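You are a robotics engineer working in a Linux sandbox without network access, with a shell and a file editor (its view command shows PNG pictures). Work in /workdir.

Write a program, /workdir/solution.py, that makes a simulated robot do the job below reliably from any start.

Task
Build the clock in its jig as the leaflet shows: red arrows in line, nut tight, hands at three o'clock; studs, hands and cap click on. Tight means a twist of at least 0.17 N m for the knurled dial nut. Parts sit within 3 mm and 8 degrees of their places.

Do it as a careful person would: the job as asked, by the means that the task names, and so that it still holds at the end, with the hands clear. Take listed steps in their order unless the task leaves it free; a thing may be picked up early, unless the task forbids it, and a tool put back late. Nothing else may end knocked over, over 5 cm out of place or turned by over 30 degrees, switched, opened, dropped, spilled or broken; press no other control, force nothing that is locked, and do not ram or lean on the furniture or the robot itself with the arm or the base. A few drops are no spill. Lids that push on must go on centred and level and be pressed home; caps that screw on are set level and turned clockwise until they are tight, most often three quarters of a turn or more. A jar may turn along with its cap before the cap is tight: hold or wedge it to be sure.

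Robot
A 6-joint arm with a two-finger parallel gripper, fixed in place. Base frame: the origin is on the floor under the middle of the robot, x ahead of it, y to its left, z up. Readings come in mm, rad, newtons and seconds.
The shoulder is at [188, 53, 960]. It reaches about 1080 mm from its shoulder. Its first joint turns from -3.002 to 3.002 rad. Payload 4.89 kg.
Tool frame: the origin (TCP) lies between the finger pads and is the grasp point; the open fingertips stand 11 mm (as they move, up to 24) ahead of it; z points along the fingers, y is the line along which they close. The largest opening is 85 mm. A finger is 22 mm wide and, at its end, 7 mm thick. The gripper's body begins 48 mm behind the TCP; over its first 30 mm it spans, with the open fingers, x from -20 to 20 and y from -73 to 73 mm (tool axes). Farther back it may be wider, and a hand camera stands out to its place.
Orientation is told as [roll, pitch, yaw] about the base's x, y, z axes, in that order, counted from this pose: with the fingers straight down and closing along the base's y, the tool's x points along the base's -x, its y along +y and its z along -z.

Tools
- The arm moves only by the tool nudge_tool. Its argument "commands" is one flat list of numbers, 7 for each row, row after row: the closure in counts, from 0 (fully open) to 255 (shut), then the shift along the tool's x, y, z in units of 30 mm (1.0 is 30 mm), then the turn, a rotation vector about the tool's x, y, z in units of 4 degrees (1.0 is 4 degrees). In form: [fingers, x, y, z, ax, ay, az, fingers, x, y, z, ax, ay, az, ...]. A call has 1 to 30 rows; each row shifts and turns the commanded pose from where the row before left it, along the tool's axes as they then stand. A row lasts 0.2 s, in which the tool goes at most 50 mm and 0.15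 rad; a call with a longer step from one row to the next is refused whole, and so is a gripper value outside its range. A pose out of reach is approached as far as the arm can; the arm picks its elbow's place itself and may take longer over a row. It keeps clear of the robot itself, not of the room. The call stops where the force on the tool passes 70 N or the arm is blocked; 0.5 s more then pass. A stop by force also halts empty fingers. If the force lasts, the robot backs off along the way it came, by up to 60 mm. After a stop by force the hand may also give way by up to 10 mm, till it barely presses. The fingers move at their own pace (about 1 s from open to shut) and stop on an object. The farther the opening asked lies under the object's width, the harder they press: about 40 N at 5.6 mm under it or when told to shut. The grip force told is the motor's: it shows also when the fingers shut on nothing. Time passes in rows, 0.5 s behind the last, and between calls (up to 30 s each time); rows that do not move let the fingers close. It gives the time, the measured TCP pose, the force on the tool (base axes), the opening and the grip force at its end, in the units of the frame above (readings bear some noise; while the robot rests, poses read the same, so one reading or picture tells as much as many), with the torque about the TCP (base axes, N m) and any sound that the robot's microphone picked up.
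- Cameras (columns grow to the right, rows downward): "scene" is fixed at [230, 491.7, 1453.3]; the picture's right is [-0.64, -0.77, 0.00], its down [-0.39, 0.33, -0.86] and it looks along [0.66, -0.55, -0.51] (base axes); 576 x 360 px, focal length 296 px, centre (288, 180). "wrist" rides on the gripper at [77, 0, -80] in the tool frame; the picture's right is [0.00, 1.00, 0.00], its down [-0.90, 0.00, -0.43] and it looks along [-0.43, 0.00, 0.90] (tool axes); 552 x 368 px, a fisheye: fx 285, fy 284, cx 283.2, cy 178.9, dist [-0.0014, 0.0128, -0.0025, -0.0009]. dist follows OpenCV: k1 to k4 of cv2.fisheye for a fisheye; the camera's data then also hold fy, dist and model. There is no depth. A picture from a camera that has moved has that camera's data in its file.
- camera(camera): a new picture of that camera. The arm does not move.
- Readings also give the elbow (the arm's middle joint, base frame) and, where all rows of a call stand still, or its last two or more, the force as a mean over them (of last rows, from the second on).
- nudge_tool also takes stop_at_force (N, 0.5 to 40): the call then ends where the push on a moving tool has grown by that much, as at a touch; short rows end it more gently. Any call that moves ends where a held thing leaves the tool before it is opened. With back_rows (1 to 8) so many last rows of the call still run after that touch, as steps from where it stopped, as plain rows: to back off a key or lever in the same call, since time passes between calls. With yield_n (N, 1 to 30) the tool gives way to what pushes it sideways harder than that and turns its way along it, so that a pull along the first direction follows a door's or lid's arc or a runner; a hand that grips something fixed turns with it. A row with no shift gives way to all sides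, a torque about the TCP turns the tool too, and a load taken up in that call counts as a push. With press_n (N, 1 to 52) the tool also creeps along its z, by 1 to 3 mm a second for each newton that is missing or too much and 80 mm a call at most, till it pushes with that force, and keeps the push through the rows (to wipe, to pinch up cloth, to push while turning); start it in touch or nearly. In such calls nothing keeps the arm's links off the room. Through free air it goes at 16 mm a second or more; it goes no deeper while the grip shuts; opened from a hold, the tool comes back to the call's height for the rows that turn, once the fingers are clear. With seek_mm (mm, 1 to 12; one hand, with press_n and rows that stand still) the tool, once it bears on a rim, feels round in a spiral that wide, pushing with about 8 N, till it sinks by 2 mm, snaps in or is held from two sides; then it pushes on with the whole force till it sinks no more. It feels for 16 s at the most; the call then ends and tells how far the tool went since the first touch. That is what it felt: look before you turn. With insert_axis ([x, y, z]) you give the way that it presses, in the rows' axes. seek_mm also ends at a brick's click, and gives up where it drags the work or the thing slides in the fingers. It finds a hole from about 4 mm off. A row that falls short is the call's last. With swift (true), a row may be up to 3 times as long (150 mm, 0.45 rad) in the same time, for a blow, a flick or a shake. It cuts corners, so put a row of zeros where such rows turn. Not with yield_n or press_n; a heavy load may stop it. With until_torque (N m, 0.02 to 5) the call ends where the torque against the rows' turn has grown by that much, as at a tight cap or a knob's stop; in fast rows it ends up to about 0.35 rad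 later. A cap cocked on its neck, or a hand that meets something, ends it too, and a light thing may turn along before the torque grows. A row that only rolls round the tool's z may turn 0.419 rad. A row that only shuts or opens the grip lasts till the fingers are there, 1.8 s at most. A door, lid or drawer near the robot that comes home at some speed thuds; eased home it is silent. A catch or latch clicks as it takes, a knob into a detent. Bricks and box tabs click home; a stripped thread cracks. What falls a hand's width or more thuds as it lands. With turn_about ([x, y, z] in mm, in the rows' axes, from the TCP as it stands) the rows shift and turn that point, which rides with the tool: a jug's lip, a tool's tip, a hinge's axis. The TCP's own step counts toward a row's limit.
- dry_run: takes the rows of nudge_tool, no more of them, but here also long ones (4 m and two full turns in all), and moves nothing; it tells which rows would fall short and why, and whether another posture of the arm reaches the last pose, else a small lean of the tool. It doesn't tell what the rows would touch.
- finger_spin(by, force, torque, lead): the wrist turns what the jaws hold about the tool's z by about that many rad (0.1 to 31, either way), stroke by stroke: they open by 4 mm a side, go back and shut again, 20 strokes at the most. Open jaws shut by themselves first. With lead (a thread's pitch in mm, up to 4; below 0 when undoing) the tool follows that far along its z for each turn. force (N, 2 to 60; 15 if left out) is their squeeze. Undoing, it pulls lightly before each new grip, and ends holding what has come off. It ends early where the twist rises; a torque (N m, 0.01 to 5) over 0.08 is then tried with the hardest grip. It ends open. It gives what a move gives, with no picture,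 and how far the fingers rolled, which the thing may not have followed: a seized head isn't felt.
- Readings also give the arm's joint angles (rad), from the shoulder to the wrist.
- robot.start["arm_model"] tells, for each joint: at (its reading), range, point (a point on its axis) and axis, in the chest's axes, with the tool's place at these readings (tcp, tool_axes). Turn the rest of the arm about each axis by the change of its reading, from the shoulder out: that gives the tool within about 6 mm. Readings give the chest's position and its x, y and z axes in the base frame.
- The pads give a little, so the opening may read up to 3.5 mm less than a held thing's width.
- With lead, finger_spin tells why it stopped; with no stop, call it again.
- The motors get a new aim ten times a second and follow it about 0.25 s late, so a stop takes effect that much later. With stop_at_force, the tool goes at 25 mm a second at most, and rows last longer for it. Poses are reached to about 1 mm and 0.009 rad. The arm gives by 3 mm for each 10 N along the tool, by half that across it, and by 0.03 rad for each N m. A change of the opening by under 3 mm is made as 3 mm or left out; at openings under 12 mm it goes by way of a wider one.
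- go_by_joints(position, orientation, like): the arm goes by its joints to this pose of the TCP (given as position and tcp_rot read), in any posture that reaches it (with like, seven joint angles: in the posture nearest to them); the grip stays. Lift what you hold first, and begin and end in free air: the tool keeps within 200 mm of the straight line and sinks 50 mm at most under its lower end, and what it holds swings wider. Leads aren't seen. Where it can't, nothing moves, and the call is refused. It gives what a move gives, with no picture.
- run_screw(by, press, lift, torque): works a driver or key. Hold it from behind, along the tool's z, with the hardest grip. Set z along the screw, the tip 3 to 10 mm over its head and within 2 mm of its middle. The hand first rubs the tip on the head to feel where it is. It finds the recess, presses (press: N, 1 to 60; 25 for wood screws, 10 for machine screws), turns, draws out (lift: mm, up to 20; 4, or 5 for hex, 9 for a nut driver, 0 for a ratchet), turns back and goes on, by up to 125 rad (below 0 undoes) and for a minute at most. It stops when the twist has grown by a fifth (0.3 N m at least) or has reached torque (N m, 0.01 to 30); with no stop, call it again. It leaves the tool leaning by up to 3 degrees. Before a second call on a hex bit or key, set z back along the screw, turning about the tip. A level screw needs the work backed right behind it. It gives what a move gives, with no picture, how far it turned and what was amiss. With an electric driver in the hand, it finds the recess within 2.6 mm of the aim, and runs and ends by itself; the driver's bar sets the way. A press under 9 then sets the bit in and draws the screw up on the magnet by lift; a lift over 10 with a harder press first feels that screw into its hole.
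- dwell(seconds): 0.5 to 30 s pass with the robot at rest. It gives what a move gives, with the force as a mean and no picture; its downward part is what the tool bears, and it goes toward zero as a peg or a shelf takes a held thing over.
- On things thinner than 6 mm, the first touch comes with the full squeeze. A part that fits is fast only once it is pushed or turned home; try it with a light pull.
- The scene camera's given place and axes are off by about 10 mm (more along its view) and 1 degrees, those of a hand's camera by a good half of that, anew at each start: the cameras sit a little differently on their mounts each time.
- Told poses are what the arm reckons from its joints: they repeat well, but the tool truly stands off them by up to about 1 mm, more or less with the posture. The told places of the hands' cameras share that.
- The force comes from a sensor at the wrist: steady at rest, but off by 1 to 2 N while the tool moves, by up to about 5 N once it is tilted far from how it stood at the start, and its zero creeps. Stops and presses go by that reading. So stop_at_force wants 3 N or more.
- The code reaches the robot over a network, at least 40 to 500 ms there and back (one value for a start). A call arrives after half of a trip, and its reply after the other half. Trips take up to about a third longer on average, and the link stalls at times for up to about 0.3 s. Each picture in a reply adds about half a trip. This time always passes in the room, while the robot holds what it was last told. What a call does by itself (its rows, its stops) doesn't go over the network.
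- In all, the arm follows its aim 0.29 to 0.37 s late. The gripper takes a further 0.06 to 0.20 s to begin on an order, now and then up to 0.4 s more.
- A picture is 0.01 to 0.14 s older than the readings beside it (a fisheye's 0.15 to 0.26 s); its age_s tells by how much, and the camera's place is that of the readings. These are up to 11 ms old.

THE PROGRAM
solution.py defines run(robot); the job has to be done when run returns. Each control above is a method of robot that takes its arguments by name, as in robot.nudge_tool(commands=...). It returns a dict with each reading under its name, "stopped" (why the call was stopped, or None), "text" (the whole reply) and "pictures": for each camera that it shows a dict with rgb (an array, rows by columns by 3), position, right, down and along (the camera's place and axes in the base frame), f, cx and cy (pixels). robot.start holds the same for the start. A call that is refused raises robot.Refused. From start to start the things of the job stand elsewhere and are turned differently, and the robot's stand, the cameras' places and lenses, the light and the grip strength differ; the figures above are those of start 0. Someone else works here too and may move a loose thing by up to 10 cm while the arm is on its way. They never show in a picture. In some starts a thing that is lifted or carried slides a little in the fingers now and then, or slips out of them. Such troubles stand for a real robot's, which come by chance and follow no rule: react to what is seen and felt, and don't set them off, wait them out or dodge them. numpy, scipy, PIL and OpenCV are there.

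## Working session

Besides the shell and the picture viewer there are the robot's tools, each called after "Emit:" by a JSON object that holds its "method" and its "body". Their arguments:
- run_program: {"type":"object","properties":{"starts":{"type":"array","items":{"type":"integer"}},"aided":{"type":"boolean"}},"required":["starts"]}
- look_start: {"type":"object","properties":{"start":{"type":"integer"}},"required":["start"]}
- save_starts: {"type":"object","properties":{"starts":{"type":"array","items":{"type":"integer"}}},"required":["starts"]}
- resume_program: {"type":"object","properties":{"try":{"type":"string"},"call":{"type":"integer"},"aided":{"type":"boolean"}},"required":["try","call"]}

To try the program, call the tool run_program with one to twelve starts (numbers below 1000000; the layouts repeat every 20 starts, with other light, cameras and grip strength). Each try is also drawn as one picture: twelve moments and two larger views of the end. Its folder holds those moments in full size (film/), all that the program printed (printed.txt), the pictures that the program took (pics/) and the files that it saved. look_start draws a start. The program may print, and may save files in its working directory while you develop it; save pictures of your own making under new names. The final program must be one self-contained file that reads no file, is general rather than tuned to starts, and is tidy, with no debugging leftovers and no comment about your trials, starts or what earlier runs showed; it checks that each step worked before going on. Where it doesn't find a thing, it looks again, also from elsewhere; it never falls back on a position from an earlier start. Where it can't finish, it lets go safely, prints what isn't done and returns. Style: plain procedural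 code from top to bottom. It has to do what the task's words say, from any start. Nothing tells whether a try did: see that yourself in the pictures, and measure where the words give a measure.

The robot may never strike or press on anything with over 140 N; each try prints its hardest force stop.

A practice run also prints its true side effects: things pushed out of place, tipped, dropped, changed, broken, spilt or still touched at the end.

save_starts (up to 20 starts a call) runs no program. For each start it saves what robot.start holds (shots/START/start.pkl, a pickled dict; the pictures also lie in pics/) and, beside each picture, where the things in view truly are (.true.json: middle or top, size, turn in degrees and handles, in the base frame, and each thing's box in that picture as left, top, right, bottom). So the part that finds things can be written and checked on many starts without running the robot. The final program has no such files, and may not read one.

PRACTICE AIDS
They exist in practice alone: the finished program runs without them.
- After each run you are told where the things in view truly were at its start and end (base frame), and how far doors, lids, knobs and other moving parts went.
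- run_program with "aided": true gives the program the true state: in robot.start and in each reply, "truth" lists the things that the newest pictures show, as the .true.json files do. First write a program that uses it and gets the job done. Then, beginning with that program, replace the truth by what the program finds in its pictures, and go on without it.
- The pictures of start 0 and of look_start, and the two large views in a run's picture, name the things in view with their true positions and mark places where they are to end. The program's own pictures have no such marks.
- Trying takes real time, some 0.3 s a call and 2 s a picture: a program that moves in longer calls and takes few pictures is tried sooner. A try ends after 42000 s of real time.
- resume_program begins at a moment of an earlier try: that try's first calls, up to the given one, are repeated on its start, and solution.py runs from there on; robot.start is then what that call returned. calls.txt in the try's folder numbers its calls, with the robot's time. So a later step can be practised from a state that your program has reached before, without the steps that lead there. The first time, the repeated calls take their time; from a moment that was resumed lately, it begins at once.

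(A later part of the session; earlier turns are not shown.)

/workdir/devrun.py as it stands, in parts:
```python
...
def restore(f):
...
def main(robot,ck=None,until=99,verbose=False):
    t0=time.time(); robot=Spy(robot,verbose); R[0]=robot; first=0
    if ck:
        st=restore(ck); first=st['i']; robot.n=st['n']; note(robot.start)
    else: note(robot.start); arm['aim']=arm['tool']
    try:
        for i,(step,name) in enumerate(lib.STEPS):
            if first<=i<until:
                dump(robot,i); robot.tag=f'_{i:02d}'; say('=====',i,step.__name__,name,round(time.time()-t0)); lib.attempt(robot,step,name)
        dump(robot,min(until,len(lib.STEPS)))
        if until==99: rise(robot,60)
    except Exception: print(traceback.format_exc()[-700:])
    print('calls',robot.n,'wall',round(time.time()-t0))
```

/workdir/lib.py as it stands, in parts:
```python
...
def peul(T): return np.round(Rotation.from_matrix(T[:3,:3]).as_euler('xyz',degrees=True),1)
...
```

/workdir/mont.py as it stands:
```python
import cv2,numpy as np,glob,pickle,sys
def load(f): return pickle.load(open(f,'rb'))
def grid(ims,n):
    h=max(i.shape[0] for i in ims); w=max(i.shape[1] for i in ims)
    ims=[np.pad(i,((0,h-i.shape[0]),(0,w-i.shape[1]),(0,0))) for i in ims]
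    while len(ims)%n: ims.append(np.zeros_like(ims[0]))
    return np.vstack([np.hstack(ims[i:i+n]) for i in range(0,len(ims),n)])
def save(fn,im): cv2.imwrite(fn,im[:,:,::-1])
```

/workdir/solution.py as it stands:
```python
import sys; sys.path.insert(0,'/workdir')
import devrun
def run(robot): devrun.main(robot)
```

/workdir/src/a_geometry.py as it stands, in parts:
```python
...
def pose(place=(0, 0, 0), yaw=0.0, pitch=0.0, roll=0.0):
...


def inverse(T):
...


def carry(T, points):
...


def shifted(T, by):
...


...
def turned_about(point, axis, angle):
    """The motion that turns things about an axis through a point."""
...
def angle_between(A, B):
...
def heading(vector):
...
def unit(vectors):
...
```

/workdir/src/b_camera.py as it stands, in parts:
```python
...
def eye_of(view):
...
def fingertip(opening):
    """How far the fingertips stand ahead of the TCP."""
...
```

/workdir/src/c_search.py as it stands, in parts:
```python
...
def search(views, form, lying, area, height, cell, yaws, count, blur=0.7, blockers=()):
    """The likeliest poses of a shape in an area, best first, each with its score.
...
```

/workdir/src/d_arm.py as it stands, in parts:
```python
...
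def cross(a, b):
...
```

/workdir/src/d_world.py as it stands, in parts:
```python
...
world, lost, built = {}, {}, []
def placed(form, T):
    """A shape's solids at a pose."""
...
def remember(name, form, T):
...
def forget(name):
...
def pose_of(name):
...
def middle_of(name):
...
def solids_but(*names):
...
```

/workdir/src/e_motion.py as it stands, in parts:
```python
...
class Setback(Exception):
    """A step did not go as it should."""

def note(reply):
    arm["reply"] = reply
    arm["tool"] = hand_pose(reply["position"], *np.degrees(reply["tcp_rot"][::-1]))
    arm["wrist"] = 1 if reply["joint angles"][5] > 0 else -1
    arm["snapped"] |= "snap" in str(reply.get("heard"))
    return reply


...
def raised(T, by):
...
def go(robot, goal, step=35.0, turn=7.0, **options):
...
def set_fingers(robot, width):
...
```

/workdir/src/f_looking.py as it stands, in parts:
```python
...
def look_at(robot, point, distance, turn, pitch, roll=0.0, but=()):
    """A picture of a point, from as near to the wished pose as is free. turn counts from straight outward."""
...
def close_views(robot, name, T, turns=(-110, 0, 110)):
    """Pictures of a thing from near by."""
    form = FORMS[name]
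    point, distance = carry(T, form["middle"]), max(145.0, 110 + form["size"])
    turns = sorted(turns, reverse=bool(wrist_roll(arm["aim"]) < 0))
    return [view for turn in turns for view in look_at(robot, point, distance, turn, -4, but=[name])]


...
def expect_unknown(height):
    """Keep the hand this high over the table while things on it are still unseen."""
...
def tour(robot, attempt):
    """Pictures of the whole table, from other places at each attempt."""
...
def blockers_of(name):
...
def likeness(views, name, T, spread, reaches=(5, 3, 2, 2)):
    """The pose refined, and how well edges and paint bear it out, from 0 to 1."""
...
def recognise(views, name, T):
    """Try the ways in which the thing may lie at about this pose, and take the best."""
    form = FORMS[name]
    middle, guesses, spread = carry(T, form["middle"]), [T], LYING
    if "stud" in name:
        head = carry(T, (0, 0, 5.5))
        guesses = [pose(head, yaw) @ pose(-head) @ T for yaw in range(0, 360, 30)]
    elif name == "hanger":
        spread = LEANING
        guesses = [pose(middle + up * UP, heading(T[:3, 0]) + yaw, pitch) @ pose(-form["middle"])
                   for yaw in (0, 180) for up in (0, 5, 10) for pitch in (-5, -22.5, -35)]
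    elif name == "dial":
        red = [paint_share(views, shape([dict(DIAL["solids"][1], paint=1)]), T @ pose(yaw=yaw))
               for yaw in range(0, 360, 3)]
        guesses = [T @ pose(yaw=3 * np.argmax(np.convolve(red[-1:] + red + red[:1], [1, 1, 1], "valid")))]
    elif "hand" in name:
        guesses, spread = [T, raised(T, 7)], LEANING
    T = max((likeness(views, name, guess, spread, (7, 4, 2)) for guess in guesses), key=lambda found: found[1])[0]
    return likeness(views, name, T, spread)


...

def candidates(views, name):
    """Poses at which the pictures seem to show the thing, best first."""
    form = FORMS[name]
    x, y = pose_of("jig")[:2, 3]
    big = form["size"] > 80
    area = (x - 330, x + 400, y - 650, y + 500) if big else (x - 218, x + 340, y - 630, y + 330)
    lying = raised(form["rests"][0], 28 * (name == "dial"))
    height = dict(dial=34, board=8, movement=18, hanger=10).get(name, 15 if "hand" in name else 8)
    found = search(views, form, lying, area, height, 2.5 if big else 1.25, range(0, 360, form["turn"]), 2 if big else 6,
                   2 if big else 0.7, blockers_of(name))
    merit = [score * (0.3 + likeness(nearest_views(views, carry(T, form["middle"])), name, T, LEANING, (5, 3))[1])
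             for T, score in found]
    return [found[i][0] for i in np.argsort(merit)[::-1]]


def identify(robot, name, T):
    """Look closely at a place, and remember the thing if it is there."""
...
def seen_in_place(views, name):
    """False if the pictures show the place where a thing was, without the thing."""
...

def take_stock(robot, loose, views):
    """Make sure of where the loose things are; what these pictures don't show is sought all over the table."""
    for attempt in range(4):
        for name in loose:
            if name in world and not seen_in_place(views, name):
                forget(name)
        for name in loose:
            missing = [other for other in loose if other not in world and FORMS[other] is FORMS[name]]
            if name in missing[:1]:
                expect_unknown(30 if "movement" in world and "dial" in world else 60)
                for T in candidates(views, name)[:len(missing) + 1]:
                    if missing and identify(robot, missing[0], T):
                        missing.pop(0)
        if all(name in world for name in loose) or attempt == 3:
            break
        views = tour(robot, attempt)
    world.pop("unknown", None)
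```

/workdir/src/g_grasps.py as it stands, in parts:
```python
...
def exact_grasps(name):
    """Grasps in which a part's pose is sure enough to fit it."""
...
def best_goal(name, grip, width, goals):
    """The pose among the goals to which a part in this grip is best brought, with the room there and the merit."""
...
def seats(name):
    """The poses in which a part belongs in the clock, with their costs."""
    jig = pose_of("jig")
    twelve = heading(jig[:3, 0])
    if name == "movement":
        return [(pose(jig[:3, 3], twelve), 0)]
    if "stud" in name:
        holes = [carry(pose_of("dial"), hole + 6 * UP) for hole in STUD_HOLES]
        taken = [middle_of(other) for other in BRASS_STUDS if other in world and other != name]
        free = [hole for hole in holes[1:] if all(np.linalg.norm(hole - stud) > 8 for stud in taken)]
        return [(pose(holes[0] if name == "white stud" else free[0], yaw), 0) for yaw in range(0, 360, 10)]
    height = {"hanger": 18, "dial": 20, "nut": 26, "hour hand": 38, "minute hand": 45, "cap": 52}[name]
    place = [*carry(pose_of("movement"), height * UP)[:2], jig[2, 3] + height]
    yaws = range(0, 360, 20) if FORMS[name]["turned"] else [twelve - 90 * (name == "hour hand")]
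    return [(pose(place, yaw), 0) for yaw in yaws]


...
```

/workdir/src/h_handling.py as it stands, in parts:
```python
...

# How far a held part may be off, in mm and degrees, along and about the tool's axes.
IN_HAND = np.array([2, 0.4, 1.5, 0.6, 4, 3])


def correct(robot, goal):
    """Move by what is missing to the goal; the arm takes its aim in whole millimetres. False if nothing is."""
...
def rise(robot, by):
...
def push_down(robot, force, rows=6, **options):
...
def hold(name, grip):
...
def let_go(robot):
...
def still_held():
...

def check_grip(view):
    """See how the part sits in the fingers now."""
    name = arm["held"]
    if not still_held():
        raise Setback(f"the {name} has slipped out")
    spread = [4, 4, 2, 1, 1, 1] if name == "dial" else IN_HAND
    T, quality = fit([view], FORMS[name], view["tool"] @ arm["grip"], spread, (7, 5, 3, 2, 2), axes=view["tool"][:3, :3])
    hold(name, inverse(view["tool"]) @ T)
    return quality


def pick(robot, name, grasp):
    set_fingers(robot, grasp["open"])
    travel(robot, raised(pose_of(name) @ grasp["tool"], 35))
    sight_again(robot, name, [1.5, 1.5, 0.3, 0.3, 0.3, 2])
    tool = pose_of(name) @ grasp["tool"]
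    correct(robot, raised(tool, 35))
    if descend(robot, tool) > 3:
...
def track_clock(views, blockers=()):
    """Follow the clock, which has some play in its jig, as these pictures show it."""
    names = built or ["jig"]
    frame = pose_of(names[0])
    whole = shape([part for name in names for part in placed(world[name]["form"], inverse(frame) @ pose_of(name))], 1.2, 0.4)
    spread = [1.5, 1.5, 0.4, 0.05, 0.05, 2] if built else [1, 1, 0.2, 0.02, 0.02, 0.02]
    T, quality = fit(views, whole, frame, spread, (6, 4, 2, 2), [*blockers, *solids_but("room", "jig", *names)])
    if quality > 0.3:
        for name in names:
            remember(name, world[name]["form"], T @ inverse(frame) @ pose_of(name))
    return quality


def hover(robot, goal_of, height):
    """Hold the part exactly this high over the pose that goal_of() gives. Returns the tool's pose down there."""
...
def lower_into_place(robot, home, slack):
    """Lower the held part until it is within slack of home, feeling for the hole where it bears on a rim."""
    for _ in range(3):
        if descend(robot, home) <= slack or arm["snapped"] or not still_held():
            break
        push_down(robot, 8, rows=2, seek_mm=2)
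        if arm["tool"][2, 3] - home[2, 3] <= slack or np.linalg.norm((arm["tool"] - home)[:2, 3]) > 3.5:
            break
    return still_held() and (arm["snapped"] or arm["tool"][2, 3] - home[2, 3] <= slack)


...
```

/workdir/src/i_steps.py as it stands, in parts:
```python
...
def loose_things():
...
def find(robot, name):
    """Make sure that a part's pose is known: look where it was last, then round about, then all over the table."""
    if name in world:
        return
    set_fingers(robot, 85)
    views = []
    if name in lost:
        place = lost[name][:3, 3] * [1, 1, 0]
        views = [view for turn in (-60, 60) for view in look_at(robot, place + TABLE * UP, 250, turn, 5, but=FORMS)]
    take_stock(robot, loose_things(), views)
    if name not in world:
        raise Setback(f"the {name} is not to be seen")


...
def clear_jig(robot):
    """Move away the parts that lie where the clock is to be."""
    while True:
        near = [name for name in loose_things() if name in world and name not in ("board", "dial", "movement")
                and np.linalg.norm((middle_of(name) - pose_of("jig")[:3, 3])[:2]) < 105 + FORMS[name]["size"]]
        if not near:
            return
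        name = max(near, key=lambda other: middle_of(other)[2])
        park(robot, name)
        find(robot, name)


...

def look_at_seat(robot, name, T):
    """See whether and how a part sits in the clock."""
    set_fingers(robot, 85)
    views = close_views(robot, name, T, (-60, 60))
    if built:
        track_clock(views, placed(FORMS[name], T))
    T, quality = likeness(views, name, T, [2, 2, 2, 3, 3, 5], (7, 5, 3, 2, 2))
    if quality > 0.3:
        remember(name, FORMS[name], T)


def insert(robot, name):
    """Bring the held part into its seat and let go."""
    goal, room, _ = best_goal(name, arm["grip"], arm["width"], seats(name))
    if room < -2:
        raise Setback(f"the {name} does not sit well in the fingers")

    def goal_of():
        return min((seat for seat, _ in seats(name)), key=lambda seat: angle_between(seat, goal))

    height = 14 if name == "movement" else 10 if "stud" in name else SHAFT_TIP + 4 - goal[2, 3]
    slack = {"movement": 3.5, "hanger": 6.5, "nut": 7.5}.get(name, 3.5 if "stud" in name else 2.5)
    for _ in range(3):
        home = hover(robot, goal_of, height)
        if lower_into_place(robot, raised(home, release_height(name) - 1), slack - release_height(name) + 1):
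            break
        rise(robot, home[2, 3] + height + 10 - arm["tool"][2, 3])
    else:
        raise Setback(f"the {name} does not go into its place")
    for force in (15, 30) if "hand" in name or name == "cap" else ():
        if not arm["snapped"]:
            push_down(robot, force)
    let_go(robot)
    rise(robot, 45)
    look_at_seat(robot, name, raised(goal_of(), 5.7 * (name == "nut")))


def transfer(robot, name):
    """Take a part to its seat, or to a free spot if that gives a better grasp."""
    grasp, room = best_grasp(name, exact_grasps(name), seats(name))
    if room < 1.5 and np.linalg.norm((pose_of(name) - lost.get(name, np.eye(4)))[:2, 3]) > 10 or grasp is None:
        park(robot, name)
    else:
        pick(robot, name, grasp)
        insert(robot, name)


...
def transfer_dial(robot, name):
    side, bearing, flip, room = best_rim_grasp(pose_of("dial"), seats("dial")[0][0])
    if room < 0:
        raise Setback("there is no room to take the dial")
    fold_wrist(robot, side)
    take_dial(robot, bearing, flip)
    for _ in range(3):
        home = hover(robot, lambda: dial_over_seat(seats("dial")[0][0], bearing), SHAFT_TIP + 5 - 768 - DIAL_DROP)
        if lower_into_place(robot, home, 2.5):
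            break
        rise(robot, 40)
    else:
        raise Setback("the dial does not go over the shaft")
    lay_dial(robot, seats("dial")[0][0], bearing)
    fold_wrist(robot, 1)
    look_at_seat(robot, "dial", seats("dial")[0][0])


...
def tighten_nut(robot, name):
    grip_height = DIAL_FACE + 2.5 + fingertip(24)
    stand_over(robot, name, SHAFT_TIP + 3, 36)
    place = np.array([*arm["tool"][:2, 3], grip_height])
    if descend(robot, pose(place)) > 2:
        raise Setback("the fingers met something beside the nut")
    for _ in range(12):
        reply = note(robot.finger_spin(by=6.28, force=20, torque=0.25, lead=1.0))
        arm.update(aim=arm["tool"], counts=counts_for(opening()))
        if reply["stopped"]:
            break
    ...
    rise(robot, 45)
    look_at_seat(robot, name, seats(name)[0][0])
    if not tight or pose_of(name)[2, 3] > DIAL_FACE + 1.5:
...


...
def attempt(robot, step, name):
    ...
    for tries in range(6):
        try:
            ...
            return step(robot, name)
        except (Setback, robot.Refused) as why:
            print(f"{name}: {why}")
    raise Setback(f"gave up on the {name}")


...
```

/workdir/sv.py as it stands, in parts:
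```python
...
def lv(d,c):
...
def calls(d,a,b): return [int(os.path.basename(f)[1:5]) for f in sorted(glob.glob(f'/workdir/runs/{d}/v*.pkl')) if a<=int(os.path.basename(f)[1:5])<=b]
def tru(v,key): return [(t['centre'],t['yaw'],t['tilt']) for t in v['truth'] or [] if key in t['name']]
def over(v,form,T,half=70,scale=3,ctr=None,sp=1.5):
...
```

View /workdir/v/a.png

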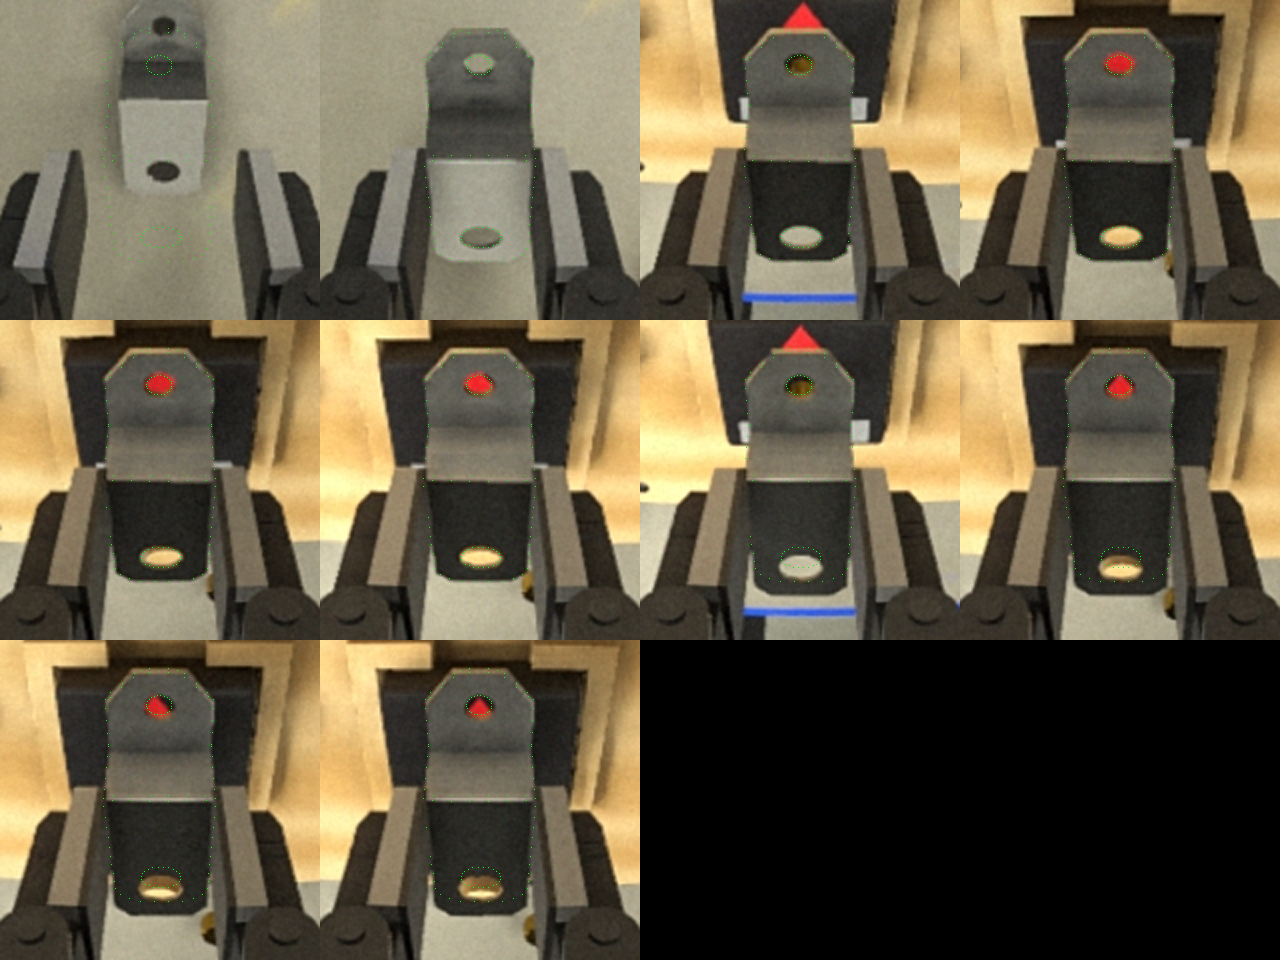

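```bash
cd /workdir && cat > ed.py <<'E'
import re
def sub(f,a,b):
    f='/workdir/src/'+f; s=open(f).read(); assert s.count(a)==1,(f,a,s.count(a)); open(f,'w').write(s.replace(a,b))
def rep(f,name,new):
    """replace a top-level function (up to the next top-level statement)"""
    f='/workdir/src/'+f; s=open(f).read()
    m=re.search(r'^def %s\(.*?(?=^[^\s]|\Z)'%name,s,re.S|re.M); assert m,(f,name)
    new=new.strip('\n'); tail='\n\n\n' if m.end()<len(s) else '\n'
    open(f,'w').write(s[:m.start()]+(new+tail if new else '')+s[m.end():])
E
python3 - <<'E'
from ed import *
rep('h_handling.py','descend','''
def descend(robot, goal, step=2):
    """Go straight down to the goal's height, or until something is touched twice. Returns the height that is left."""
    for tries in range(4):
        before = arm["tool"][2, 3]
        arrived = go(robot, raised(arm["aim"], goal[2, 3] - before), step=step, stop_at_force=4)
        left = arm["tool"][2, 3] - goal[2, 3]
        if arrived or left < 2 or (tries and before - arm["tool"][2, 3] < 1):
            break
        step = 1
    return left
''')
rep('h_handling.py','check_grip','''
def check_grip(view):
    """See how the part sits in the fingers: as before, unless another pose fits clearly better."""
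    name, grip, tool = arm["held"], arm["grip"], view["tool"]
    if not still_held():
        raise Setback(f"the {name} has slipped out")
    spread = np.array([4, 1, 4, 1, 1, 1] if name == "dial" else [2, 0.4, 1.5, 0.6, 4, 3])
    tips, swing = (0, 0, fingertip(arm["width"]) - 4), 2 if name == "dial" else 9
    tests = [(grip, spread, (), 0.05), (grip, spread / 3, (3, 2, 2), 0.035)]
    tests += [(pose((x, 0, z)) @ turned_about(tips, (0, 1, 0), angle) @ grip, spread, (4, 3, 2, 2), 0)
              for x, z, angle in product((0, -3, 3), (0, -3, 3), (0, -swing, swing))]
    fits = [(*fit([view], FORMS[name], tool @ guess, loose, reaches, axes=tool[:3, :3]), bonus)
            for guess, loose, reaches, bonus in tests]
    T, quality, _ = max(fits, key=lambda found: found[1] + found[2])
    hold(name, inverse(tool) @ T)
    return quality
''')
sub('h_handling.py','''# How far a held part may be off, in mm and degrees, along and about the tool's axes.
IN_HAND = np.array([2, 0.4, 1.5, 0.6, 4, 3])


''','\n')
sub('h_handling.py','if descend(robot, home) <= slack','if descend(robot, home, 1) <= slack')
sub('d_world.py','''        if name in world:
            plate''','''        if name in world and (name != "dial" or name in built):
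            plate''')
sub('g_grasps.py','''    yaws = range(0, 360, 20) if FORMS[name]["turned"] else [twelve - 90 * (name == "hour hand")]
''','''    if "hand" in name:
        twelve = heading(pose_of("dial")[:3, 0])
    yaws = range(0, 360, 20) if FORMS[name]["turned"] else [twelve - 90 * (name == "hour hand")]
''')
rep('g_grasps.py','release_height','''
def releases(name):
    """The poses in which a part is let go: over its seat by as much as the fingers or its own fit keep it from it."""
    height = {"movement": 2.5, "hanger": 6.0, "nut": 5.7}.get(name, 1.0)
    return [(raised(T, height), cost) for T, cost in seats(name)]
''')
rep('i_steps.py','find','''
def ways_in_the_clock(name):
    """Poses in which a part may have come down in or near its seat, the right one first."""
    seat = seats(name)[0][0]
    if "stud" in name:
        return [seat] + [pose(carry(pose_of("dial"), hole + up * UP)) for hole in STUD_HOLES for up in (6, 9)]
    heights = dict(movement=(0, 9), hanger=(0, 8, 20), dial=(0, 10), nut=(5.7, 2, 9, 12, 19)).get(name, (0, 3, 7, 14))
    turns = [0] if FORMS[name]["turned"] else range(0, 360, 10)
    return [raised(seat, height) @ pose(yaw=turn) for height in heights for turn in turns]


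def look_at_seat(robot, name):
    """See whether and how a part sits in the clock."""
    guesses = ways_in_the_clock(name)
    set_fingers(robot, 85)
    views = close_views(robot, name, guesses[0], (-60, 60))
    if built:
        track_clock(views, placed(FORMS[name], guesses[0]))
    guesses, spread = ways_in_the_clock(name), [2, 2, 2, 3, 3, 5]
    found = [likeness(views, name, guesses[0], spread)]
    if found[0][1] < 0.5 or name == "nut":
        found += [likeness(views, name, guess, spread, (6, 4, 2)) for guess in guesses]
    T, quality = likeness(views, name, max(found, key=lambda pair: pair[1])[0], spread, (3, 2))
    if quality > 0.35:
        remember(name, FORMS[name], T)


def find(robot, name):
    """Make sure that a part's pose is known: look where it was last, then round about, then all over the table."""
    if name not in world and name in lost and from_the_clock(lost[name][:3, 3]) < 100:
        look_at_seat(robot, name)
    if name not in world:
        set_fingers(robot, 85)
        place = lost.get(name, pose_of("jig"))[:3, 3] * [1, 1, 0] + TABLE * UP
        take_stock(robot, loose_things(), [view for turn in (-60, 60) for view in look_at(robot, place, 250, turn, 5, but=FORMS)])
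    if name not in world:
        raise Missing(f"the {name} is not to be seen")
''')
sub('i_steps.py','''def ways_in_the_clock''','''def from_the_clock(point):
    return np.linalg.norm((point - pose_of("jig")[:3, 3])[:2])


def ways_in_the_clock''')
sub('i_steps.py','np.linalg.norm((middle_of(name) - pose_of("jig")[:3, 3])[:2]) <','from_the_clock(middle_of(name)) <')
s=open('/workdir/src/i_steps.py').read()
i=s.rindex('def look_at_seat(robot, name, T)'); j=s.index('def insert(')
open('/workdir/src/i_steps.py','w').write(s[:i]+s[j:])
rep('i_steps.py','insert','''
def insert(robot, name):
    """Bring the held part into its seat and let go."""
    goal, room, _ = best_goal(name, arm["grip"], arm["width"], releases(name))
    if room < -2:
        raise Setback(f"the {name} does not sit well in the fingers")

    def goal_of():
        return min((T for T, _ in releases(name)), key=lambda T: angle_between(T, goal))

    height = 12 if name == "movement" else 9 if "stud" in name else SHAFT_TIP + 4 - goal[2, 3]
    for _ in range(3):
        home = hover(robot, goal_of, height)
        if lower_into_place(robot, raised(home, -1.5), 3.5):
            break
        rise(robot, home[2, 3] + height + 10 - arm["tool"][2, 3])
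    else:
        raise Setback(f"the {name} does not go into its place")
    for force in (15, 30) if "hand" in name or name == "cap" else ():
        if not arm["snapped"]:
            push_down(robot, force)
    let_go(robot)
    rise(robot, 45)
''')
sub('i_steps.py','exact_grasps(name), seats(name))','exact_grasps(name), releases(name))')
sub('i_steps.py','''    look_at_seat(robot, "dial", seats("dial")[0][0])
''','')
sub('i_steps.py','look_at_seat(robot, name, seats(name)[0][0])','look_at_seat(robot, name)')
sub('i_steps.py','''        except (Setback, robot.Refused) as why:
            print(f"{name}: {why}")
''','''        except Missing:
            raise
        except (Setback, robot.Refused) as why:
            print(f"{name}: {why}")
''')
sub('e_motion.py','''def note(reply):''','''class Missing(Setback):
    """A thing was sought everywhere in vain."""


def note(reply):''')
sub('f_looking.py','''def candidates(views, name):
    """Poses at which the pictures seem to show the thing, best first."""''','''def candidates(views, name, barren=()):
    """Poses at which the pictures seem to show the thing, best first, but for places that were looked at in vain."""''')
sub('f_looking.py','''2 if big else 6,
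                   2 if big else 0.7, blockers_of(name))
''','''len(barren) + (2 if big else 6),
                   2 if big else 0.7, blockers_of(name))
    found = [(T, score) for T, score in found if all(gap(T, other) > 8 for other in barren)]
''')
rep('f_looking.py','take_stock','''
def take_stock(robot, loose, views):
    """Make sure of where the loose things are; what these pictures don't show is sought all over the table."""
    barren = {name: [] for name in loose}
    for attempt in range(4):
        for name in loose:
            if name in world and not seen_in_place(views, name):
                forget(name)
        for name in loose:
            missing = [other for other in loose if other not in world and FORMS[other] is FORMS[name]]
            if name in missing[:1]:
                expect_unknown(30 if "movement" in world and "dial" in world else 60)
                for T in candidates(views, name, barren[name][-4:])[:len(missing) + 1]:
                    if missing and identify(robot, missing[0], T):
                        missing.pop(0)
                    elif missing:
                        barren[name].append(T)
        if all(name in world for name in loose) or attempt == 3:
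            break
        views = tour(robot, attempt)
    world.pop("unknown", None)
''')
E
cat > t1.py <<'E'
from sv import *
d='022_start110'; cs=calls(d,236,266)
lib.hold('hanger',pose((-22.3,-0.1,29.3),0,14.3,180)); arm['width']=24; arm['reply']={'grip_width':24}
for c in cs:
    v=lv(d,c); t=time.time(); q=lib.check_grip(v); T=v['tool']@arm['grip']
    print(c,pp(arm['grip']),round(q,2),carry(T,(20,0,-7.75)),peul(T),tru(v,'hanger'),round(time.time()-t,1))
E
python3 t1.py; python3 -c "
from mont import *
for i in (1,2): print(load('/workdir/runs/022_start110/ck%02d.pkl'%i)['n'])"; sed -n '203,208p' runs/022_start110/calls.txt | cut -c1-100
```

```text
236 [-24.41  -0.31  31.11] [179.8  13.8  -0. ] 0.69 [ 451.42 -491.41  789.51] [ -0.3 -23.2 120.1] [([451.0, -490.0, 791.0], 30.0, 22)] 0.7
239 [-22.75  -0.17  29.86] [179.5  12.8  -0.3] 0.69 [ 577.65 -149.04  819.72] [-0.4  1.6  0.9] [([578.0, -149.0, 820.0], -89.0, 1)] 0.7
242 [-22.75  -0.17  29.86] [179.5  12.8  -0.3] 0.71 [ 579.33 -149.84  803.31] [-0.4  0.4 -0. ] [([580.0, -150.0, 803.0], -90.0, 0)] 0.7
245 [-22.75  -0.17  29.86] [179.5  12.8  -0.3] 0.69 [ 578.22 -149.41  801.41] [-0.4  0.4 -0. ] [([579.0, -149.0, 801.0], -90.0, 0)] 0.8
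248 [-22.75  -0.17  29.86] [179.5  12.8  -0.3] 0.69 [ 578.77 -150.74  800.23] [-0.2  0.8  0.5] [([579.0, -151.0, 800.0], -90.0, 1)] 0.8
256 [-21.91  -0.24  24.93] [179.6   7.7   0.1] 0.71 [ 578.26 -150.16  817.88] [-0.1  8.4 -1.1] [([577.0, -150.0, 816.0], -91.0, 10)] 0.7
259 [-21.91  -0.24  24.93] [179.6   7.7   0.1] 0.73 [ 578.88 -150.3   801.12] [0.1 3.2 0.3] [([577.0, -150.0, 799.0], -90.0, 5)] 0.9
262 [-21.91  -0.24  24.93] [179.6   7.7   0.1] 0.75 [ 577.82 -151.42  799.25] [-0.1  2.8  0.2] [([576.0, -151.0, 797.0], -90.0, 4)] 0.8
265 [-21.91  -0.24  24.93] [179.6   7.7   0.1] 0.74 [ 578.04 -150.46  798.14] [0.3 2.9 0.3] [([577.0, -150.0, 796.0], -90.0, 5)] 0.8
171
201
203 382.2 s nudge_tool
204 383.6 s nudge_tool
205 384.7 s dwell
206 384.8 s camera
207 385.9 s nudge_tool
208 390.4 s nudge_tool
```

```bash
cd /workdir && python3 - <<'E'
from ed import *
rep('h_handling.py','check_grip','''
def check_grip(view):
    """See how the part sits in the fingers.

    One picture tells little along the line of sight, so a slide that way has to fit clearly better than none.
    """
    name, grip, tool = arm["held"], arm["grip"], view["tool"]
    if not still_held():
        raise Setback(f"the {name} has slipped out")
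    form = FORMS[name]
    middle = carry(tool @ grip, form["middle"])
    sight = unit(middle - eye_of(view))
    axes = np.c_[cross(tool[:3, 1], sight), tool[:3, 1], sight]
    spread = [3, 1, 2, 1, 1, 1] if name == "dial" else [1.5, 0.3, 0.2, 1, 2, 1]
    tips, swing = carry(tool, (0, 0, fingertip(arm["width"]) - 4)), 2 if name == "dial" else 8
    slides = [(0, 0, 0), (0, 0, 2.5), (0, 0, 5), (0, 0, -2.5), (2.5, 0, 0), (-2.5, 0, 0), (5, 0, 0), (-5, 0, 0)]
    best, best_quality = tool @ grip, fit([view], form, tool @ grip, spread, ())[1]
    best_merit = best_quality + 0.02
    for slide, angle in product(slides, (0, -swing, swing, -2 * swing, 2 * swing)):
        guess = shifted(turned_about(tips, tool[:3, 1], angle) @ tool @ grip, tool[:3, :3] @ slide)
        T, quality = fit([view], form, guess, spread, (4, 3, 2, 2), axes=axes)
        along = abs((carry(T, form["middle"]) - middle) @ sight) * (name != "dial")
        merit = quality - min(0.03 * along + 0.006 * angle_between(T, tool @ grip), 0.15)
        if merit > best_merit:
            best, best_quality, best_merit = T, quality, merit
    hold(name, inverse(tool) @ best)
    return best_quality
''')
E
python3 t1.py; grep -n "camera" runs/022_start110/calls.txt | sed -n '62,66p'; sed -n '201,203p' runs/022_start110/calls.txt;  head -3 runs/022_start110/calls.txt
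```

```text
236 [-22.52  -0.2   29.15] [179.7  14.4  -0.1] 0.64 [ 450.74 -490.03  791.99] [ -0.3 -23.8 120.2] [([451.0, -490.0, 791.0], 30.0, 22)] 1.0
239 [-22.35  -0.17  29.37] [179.3  12.8  -0.3] 0.7 [ 578.17 -149.06  820.12] [-0.6  1.5  0.9] [([578.0, -149.0, 820.0], -89.0, 1)] 1.1
242 [-22.35  -0.17  29.37] [179.3  12.8  -0.3] 0.72 [ 579.84 -149.87  803.71] [-0.6  0.3  0. ] [([580.0, -150.0, 803.0], -90.0, 0)] 1.0
245 [-22.35  -0.17  29.37] [179.3  12.8  -0.3] 0.7 [ 578.73 -149.44  801.82] [-0.6  0.3  0. ] [([579.0, -149.0, 801.0], -90.0, 0)] 1.0
248 [-22.35  -0.17  29.37] [179.3  12.8  -0.3] 0.7 [ 579.28 -150.77  800.64] [-0.4  0.8  0.5] [([579.0, -151.0, 800.0], -90.0, 1)] 1.0
256 [-23.2   -0.24  26.29] [179.    6.9  -0.2] 0.71 [ 576.51 -150.06  816.68] [-0.5  9.2 -0.7] [([577.0, -150.0, 816.0], -91.0, 10)] 1.3
259 [-23.2   -0.24  26.29] [179.    6.9  -0.2] 0.75 [ 577.24 -150.24  799.76] [-0.4  4.   0.6] [([577.0, -150.0, 799.0], -90.0, 5)] 1.0
262 [-23.2   -0.24  26.29] [179.    6.9  -0.2] 0.75 [ 576.19 -151.35  797.89] [-0.6  3.6  0.6] [([576.0, -151.0, 797.0], -90.0, 4)] 1.0
265 [-23.2   -0.24  26.29] [179.    6.9  -0.2] 0.73 [ 576.41 -150.39  796.78] [-0.2  3.7  0.6] [([577.0, -150.0, 796.0], -90.0, 5)] 1.1
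190:190 336.5 s camera
198:198 365.2 s camera
201:201 371.3 s camera
206:206 384.8 s camera
212:212 395.2 s camera
201 371.3 s camera
202 375.3 s nudge_tool
203 382.2 s nudge_tool
1 2.1 s nudge_tool
2 3.3 s dwell
3 3.4 s camera
```

```bash
cd /workdir && sed -i "s/robot.n=st\['n'\]; note(robot.start)/robot.n=st['n']/" devrun.py && cat > mk.sh <<'E'
#!/bin/bash
# mk.sh [rundir step [until]] : write the dev solution.py
if [ -z "$1" ]; then A=""; else A=",ck='/workdir/runs/$1/ck$(printf %02d $2).pkl',until=${3:-99}"; python3 -c "
from mont import *
print('resume call',load('/workdir/runs/$1/ck%02d.pkl'%$2)['n'])"; fi
printf "import sys; sys.path.insert(0,'/workdir')\nimport devrun\ndef run(robot): devrun.main(robot$A)\n" > /workdir/solution.py
E
cat > lg.sh <<'E'
#!/bin/bash
# lg.sh rundir fromstep tostep [all]: show the log of these steps
awk -v a=$2 -v b=$3 '/> =====/{s=$3} s>=a&&s<=b' /workdir/runs/$1/log.txt | { if [ -z "$4" ]; then grep -E "^  >|stopped|'H'|seek|spin|finge"; else grep -v dwell; fi; } | sed -E "s/ M=\[[^]]*\]//; s/nudge //; s/; the commanded pose now lies[^\"]*//; s/'stop_at_force'/saf/; s/ +/ /g; s/\[ /[/g; s/ \]/]/g" | cut -c1-220
E
chmod +x mk.sh lg.sh; ./mk.sh 022_start110 2 6
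```

```text
resume call 201
```

Emit:
{"method": "resume_program", "body": {"try": "022_start110", "call": 201, "aided": true}}

```text
start 110: the program ran to its end; ended at 767 s after 226 calls; force stops 0; side effects: none; picture: runs/023_start110/film.png
truly, at the start (base frame, mm): clock movement middle [474.0, -530.0, 768.0], turned -70.0 degrees; clock hanger middle [639.0, -280.0, 745.0], turned -37.0 degrees; poured dial middle [481.0, 37.0, 771.0], turned -34.0 degrees; knurled dial nut middle [429.0, -182.0, 744.0], turned 78.0 degrees; twelve stud middle [424.0, -325.0, 747.0], turned -114.0 degrees; hour stud middle [648.0, -558.0, 747.0], turned 123.0 degrees; hour stud middle [709.0, -396.0, 747.0], turned -50.0 degrees; hour stud middle [414.0, -379.0, 747.0], turned 147.0 degrees; short hour hand middle [610.0, -418.0, 759.0], turned -87.0 degrees; long minute hand middle [622.0, -494.0, 759.0], turned -87.0 degrees; centre cap middle [506.0, -356.0, 745.0], turned -109.0 degrees; clock parts board middle [600.0, -425.0, 753.0], turned -87.0 degrees
truly, at the end (base frame, mm): clock movement middle [560.0, -150.0, 776.0], turned -90.0 degrees; poured dial middle [560.0, -150.0, 771.0], turned -90.0 degrees; knurled dial nut middle [429.0, -182.0, 744.0], turned 78.0 degrees; twelve stud middle [424.0, -325.0, 747.0], turned -114.0 degrees; hour stud middle [709.0, -396.0, 747.0], turned -50.0 degrees; hour stud middle [414.0, -379.0, 747.0], turned 147.0 degrees; short hour hand middle [610.0, -418.0, 759.0], turned -87.0 degrees; centre cap middle [506.0, -356.0, 745.0], turned -109.0 degrees; dial rest middle [481.0, 38.0, 754.0], turned -59.0 degrees; clock parts board middle [600.0, -425.0, 753.0], turned -87.0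 degrees; clock leaflet middle [848.0, -54.0, 873.0], turned -100.0 degrees
Traceback (most recent call last):
  File "/workdir/devrun.py", line 43, in main
    dump(robot,i); robot.tag=f'_{i:02d}'; say('=====',i,step.__name__,name,round(time.time()-t0)); lib.attempt(robot,step,name)
                                                                                                   ~~~~~~~~~~~^^^^^^^^^^^^^^^^^
  File "/workdir/src/i_steps.py", line 243, in attempt
    return step(robot, name)
  File "/workdir/src/i_steps.py", line 171, in seat_part
    find(robot, name)
    ~~~~^^^^^^^^^^^^^
  File "/workdir/src/i_steps.py", line 47, in find
    raise Missing(f"the {name} is not to be seen")
lib.Missing: the dial is not to be seen

calls 427 wall 291
```

```bash
cd /workdir && ./lg.sh 023_start110 2 5 | head -60
```

```text
 > ===== 2 seat_part hanger 0
 > sits_right hanger False [626.23 -297.86 745.49] [0.9 -22. 53.1]
 > best_grasp hanger room 4.0 cost 0.0 exact True tool [-0.9 22. -126.9]
 > sight_again hanger q=0.68 moved [-0.04 0.4 0.03] 0.3 -> [626.19 -297.46 745.51] [0.9 -22.1 52.8]
 > descend left 0.1
 > check_grip hanger q=0.65 [-20.56 -0.02 18.53] [179.5 1.5 -0.2]
 > check_grip hanger q=0.73 [-20.53 -0.14 18.48] [178.8 2.8 -0.2]
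 > track_clock q=0.52 [558.26 -149.93 748.38] [0. 0.5 0.]
 > check_grip hanger q=0.72 [-20.53 -0.14 18.48] [178.8 2.8 -0.2]
 > track_clock q=0.58 [557.46 -149.91 748.54] [0. 0.5 0.1]
 > check_grip hanger q=0.73 [-20.53 -0.14 18.48] [178.8 2.8 -0.2]
 > track_clock q=0.53 [557.3 -149.8 748.64] [0. 0.5 -0.4]
 > hover err [-0.08 0.13 -0.03] 0.2 tool [-1.1 -2.8 179.9]
#222 412.1 {saf: 4, 'rows': 30} p=[579.2, -149.8, 803.6] F=[0.4, 0.8, 0.9] w=24.1/46.8 ["stopped in row 26: FORCE"]
#223 413.4 {saf: 4, 'rows': 16} p=[578.8, -150.2, 803.9] F=[0.9, 0.3, 0.6] w=24.1/46.3 ["stopped in row 3: FORCE"]
 > descend left 15.5
#224 430.8 {'press_n': 8, 'seek_mm': 2, 'rows': 2} p=[582.7, -149.8, 800.3] F=[-0.09, -0.11, 7.86] w=24.1/46.8 ['the tool went since the first touch: [3.8, 0.5, -3.1]']
 > check_grip hanger q=0.72 [-20.24 -0.1 16.13] [178.2 -0.4 -0.6]
 > track_clock q=0.52 [558.14 -150.19 748.93] [0. 0.5 0.2]
 > check_grip hanger q=0.78 [-19.66 -0.06 15.75] [178.1 -2.9 -0.7]
 > track_clock q=0.58 [558.23 -150.65 749.1] [0. 0.5 0.1]
 > check_grip hanger q=0.76 [-19.66 -0.06 15.75] [178.1 -2.9 -0.7]
 > track_clock q=0.60 [558.52 -150.84 749.22] [0. 0.5 0.1]
 > hover err [0.1 0.49 -0.01] 0.3 tool [-2. 2.9 179.2]
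#235 449.0 {saf: 4, 'rows': 30} p=[578.4, -150.8, 801.8] F=[0.2, 0.5, 1.2] w=24.1/47.4 ["stopped in row 27: FORCE"]
#236 450.4 {saf: 4, 'rows': 15} p=[578.4, -150.8, 801.8] F=[0.1, 0.5, 0.7] w=24.1/46.7 ["stopped in row 4: FORCE"]
 > descend left 14.1
#237 454.8 {'press_n': 8, 'seek_mm': 2, 'rows': 2} p=[579.0, -150.7, 790.7] F=[-0.68, 0.82, 6.32] w=24.1/46.8 ['the tool went since the first touch: [0.8, 0.3, -11.1]', 'stopped in row 2: it sank and bears again, or is h
 > track_clock q=0.71 [559.49 -150.08 747.87] [0. 0.4 -0.]
 > look_at_seat hanger q=0.70 moved [0.18 -0.01 0.44] 0.6 -> [559.8 -150.1 766.92] [0.4 -0.2 -0.4]
 > look_at_seat hanger q=0.70 moved [0. -0. -0.] 0.0 -> [559.8 -150.1 766.92] [0.4 -0.3 -0.4]
 > sits_right hanger True [559.8 -150.1 766.92] [0.4 -0.3 -0.4]
 > ===== 3 seat_part dial 94
 > sits_right dial False [481.14 37.24 768.08] [0.1 0.1 55.5]
 > best_rim_grasp (1, 60, 1, np.float64(2.5709614638044513))
 > sight_again dial q=0.83 moved [1.03 -0.68 0.48] 0.1 -> [482.17 36.56 768.55] [0. 0.2 55.5]
 > check_grip dial q=0.85 [0.2 2.74 92.92] [-90.1 30. 180.]
 > check_grip dial q=0.79 [0.2 2.74 92.92] [-90.1 30. 180.]
 > track_clock q=0.55 [559.61 -150.81 747.94] [0. 0.4 -0.2]
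 > check_grip dial q=0.80 [0.2 2.74 92.92] [-90.1 30. 180.]
 > track_clock q=0.52 [559.51 -151.17 747.86] [0. 0.4 -0.]
 > check_grip dial q=0.79 [0.2 2.74 92.92] [-90.1 30. 180.]
 > track_clock q=0.52 [559.53 -151.27 748.04] [0. 0.4 -0.]
 > check_grip dial q=0.79 [0.2 2.74 92.92] [-90.1 30. 180.]
 > track_clock q=0.53 [559.3 -151.39 747.99] [0. 0.4 -0.]
 > hover err [0.33 0.41 -0.69] 0.2 tool [-82.9 0. -30.]
#272 519.4 {saf: 4, 'rows': 28} p=[606.2, -70.7, 798.0] F=[-0.9, -0.3, 0.9] w=6.0/46.0 ["stopped in row 28: FORCE"]
 > descend left 1.9
 > track_clock q=0.00 [559.3 -151.39 747.99] [0. 0.4 -0.]
 > look_at_seat dial q=0.00 moved [0. 0. 0.] 0.0 -> [559.44 -151.39 768.48] [0. 0. -0.]
 > look_at_seat dial q=0.00 moved [0. 0. 0.] 0.0 -> [559.44 -151.39 768.48] [0. 0. -0.]
 > look_at_seat dial q=0.00 moved [0. 0. 0.] 0.0 -> [559.44 -151.39 768.48] [0. 0. 10.]
 > look_at_seat dial q=0.00 moved [0. 0. 0.] 0.0 -> [559.44 -151.39 768.48] [0. 0. 20.]
 > look_at_seat dial q=0.00 moved [0. 0. 0.] 0.0 -> [559.44 -151.39 768.48] [0. 0. 30.]
 > look_at_seat dial q=0.00 moved [0. 0. 0.] 0.0 -> [559.44 -151.39 768.48] [0. 0. 40.]
 > look_at_seat dial q=0.00 moved [0. 0. 0.] 0.0 -> [559.44 -151.39 768.48] [0. 0. 50.]
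 > look_at_seat dial q=0.00 moved [0. 0. 0.] 0.0 -> [559.44 -151.39 768.48] [0. 0. 60.]
 > look_at_seat dial q=0.00 moved [0. 0. 0.] 0.0 -> [559.44 -151.39 768.48] [0. 0. 70.]
 > look_at_seat dial q=0.00 moved [0. 0. 0.] 0.0 -> [559.44 -151.39 768.48] [0. 0. 80.]
 > look_at_seat dial q=0.00 moved [0. 0. 0.] 0.0 -> [559.44 -151.39 768.48] [0. 0. 90.]
```

```bash
cd /workdir && python3 - <<'E'
from ed import *
sub('f_looking.py','-4, but=[name])','-4, but=[name, *built])')
sub('h_handling.py','''(6, 4, 2, 2), [*blockers, *solids_but("room", "jig", *names)])''','''(5, 3, 2, 2), [*blockers, *solids_but("room", *names)])''')
E
cat > t1.py <<'E'
from sv import *
d='023_start110'; ims=[]
for ck,name,G,cs in ((2,'hanger',pose((-20.53,-0.14,18.48),-0.2,2.8,178.8),(215,222)),(3,'dial',pose((0.2,2.74,92.92),180,30,-90.1),(260,272))):
  for c in calls(d,*cs):
    restore(f'runs/{d}/ck{ck:02d}.pkl'); v=lv(d,c); world.pop(name)
    q=lib.track_clock([v],placed(FORMS[name],v['tool']@G)); print(c,round(q,2),pp(pose_of('movement')))
    ims.append(over(v,MOVEMENT,pose_of('movement'),100,2,sp=3))
save('v/a.png',grid(ims[:3]+ims[-3:],3))
E
python3 t1.py
```

```text
215 0.59 [ 559.82 -150.05  748.29] [0.  0.5 0.5]
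218 0.57 [ 559.97 -150.01  748.36] [0.  0.5 0.2]
221 0.6 [ 559.65 -149.88  748.11] [0.  0.5 0.6]
262 0.63 [ 559.57 -150.96  747.9 ] [ 0.   0.4 -0.1]
265 0.57 [ 559.44 -150.84  747.91] [ 0.   0.4 -0.1]
268 0.58 [ 559.52 -150.89  748.12] [ 0.   0.4 -0.1]
271 0.58 [ 559.27 -150.99  748.01] [ 0.   0.4 -0.3]
```

View /workdir/v/a.png

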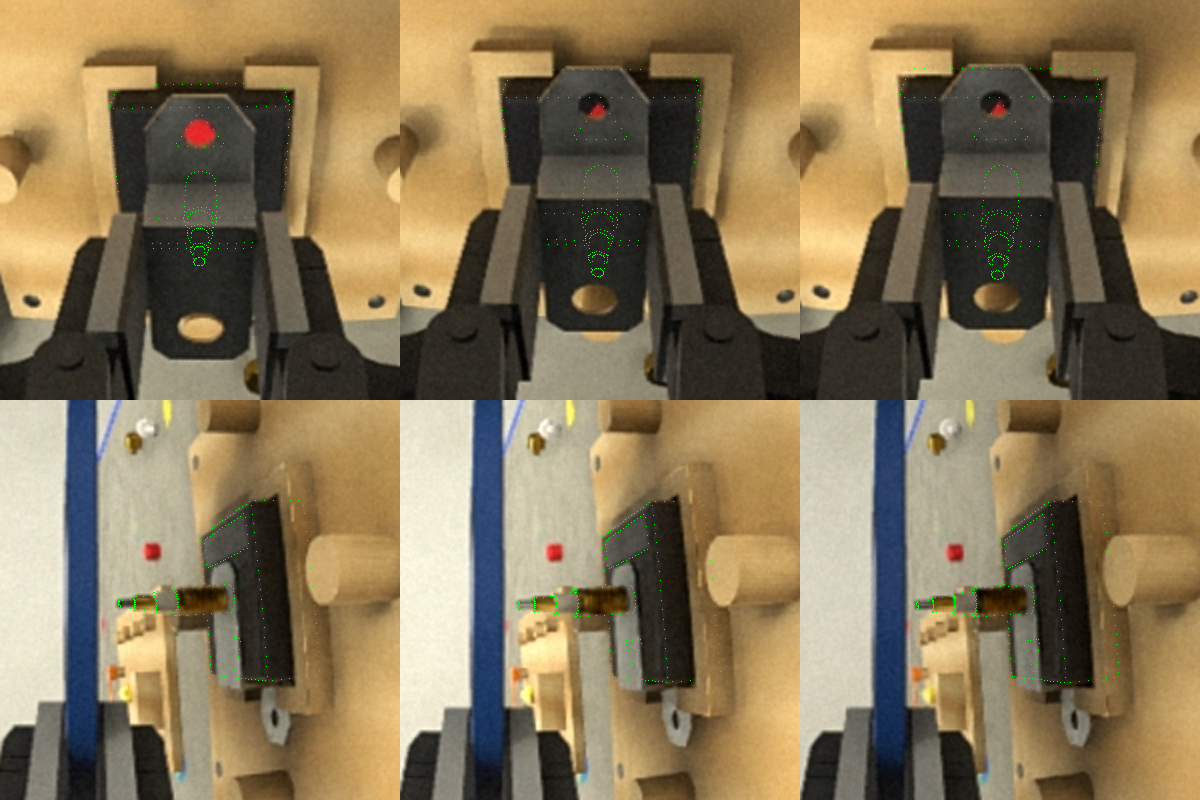

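```bash
cd /workdir && head -2 runs/023_start110/calls.txt; ./mk.sh 023_start110 3
```

```text
1 2.1 s nudge_tool
2 3.3 s dwell
resume call 246
```

Emit:
{"method": "resume_program", "body": {"try": "023_start110", "call": 246, "aided": true}}

```text
start 110: the program ran to its end; ended at 3158 s after 334 calls; force stops 0; side effects: none; picture: runs/024_start110/film.png
truly, at the start (base frame, mm): clock movement middle [474.0, -530.0, 768.0], turned -70.0 degrees; clock hanger middle [639.0, -280.0, 745.0], turned -37.0 degrees; poured dial middle [481.0, 37.0, 771.0], turned -34.0 degrees; knurled dial nut middle [429.0, -182.0, 744.0], turned 78.0 degrees; twelve stud middle [424.0, -325.0, 747.0], turned -114.0 degrees; hour stud middle [648.0, -558.0, 747.0], turned 123.0 degrees; hour stud middle [709.0, -396.0, 747.0], turned -50.0 degrees; hour stud middle [414.0, -379.0, 747.0], turned 147.0 degrees; short hour hand middle [610.0, -418.0, 759.0], turned -87.0 degrees; long minute hand middle [622.0, -494.0, 759.0], turned -87.0 degrees; centre cap middle [506.0, -356.0, 745.0], turned -109.0 degrees; clock parts board middle [600.0, -425.0, 753.0], turned -87.0 degrees
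truly, at the end (base frame, mm): clock movement middle [560.0, -150.0, 776.0], turned -90.0 degrees; poured dial middle [560.0, -151.0, 771.0], turned -101.0 degrees; knurled dial nut middle [561.0, -151.0, 778.0], turned 106.0 degrees; twelve stud middle [424.0, -325.0, 747.0], turned -114.0 degrees; hour stud middle [648.0, -558.0, 747.0], turned 123.0 degrees; hour stud middle [709.0, -396.0, 747.0], turned -50.0 degrees; hour stud middle [414.0, -379.0, 747.0], turned 147.0 degrees; short hour hand middle [610.0, -418.0, 759.0], turned -87.0 degrees; long minute hand middle [622.0, -494.0, 759.0], turned -87.0 degrees; centre cap middle [506.0, -356.0, 745.0], turned -109.0 degrees; dial rest middle [481.0, 38.0, 754.0], turned -59.0 degrees; clock parts board middle [600.0, -425.0, 753.0], turned -87.0 degrees; clock leaflet middle [848.0, -54.0, 873.0], turned -100.0 degrees
nut: the arm was stopped on its way (stopped in row 7: the held thing left the tool; the commanded pose is now the measured one)
nut: the nut is not tight on the dial
nut: the nut is not tight on the dial
nut: the nut is not tight on the dial
nut: the nut is not tight on the dial
nut: the nut is not tight on the dial
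nut: the nut is not tight on the dial
Traceback (most recent call last):
  File "/workdir/devrun.py", line 43, in main
    dump(robot,i); robot.tag=f'_{i:02d}'; say('=====',i,step.__name__,name,round(time.time()-t0)); lib.attempt(robot,step,name)
                                                                                                   ~~~~~~~~~~~^^^^^^^^^^^^^^^^^
  File "/workdir/src/i_steps.py", line 248, in attempt
    raise Setback(f"gave up on the {name}")
lib.Setback: gave up on the nut

calls 580 wall 2785
```

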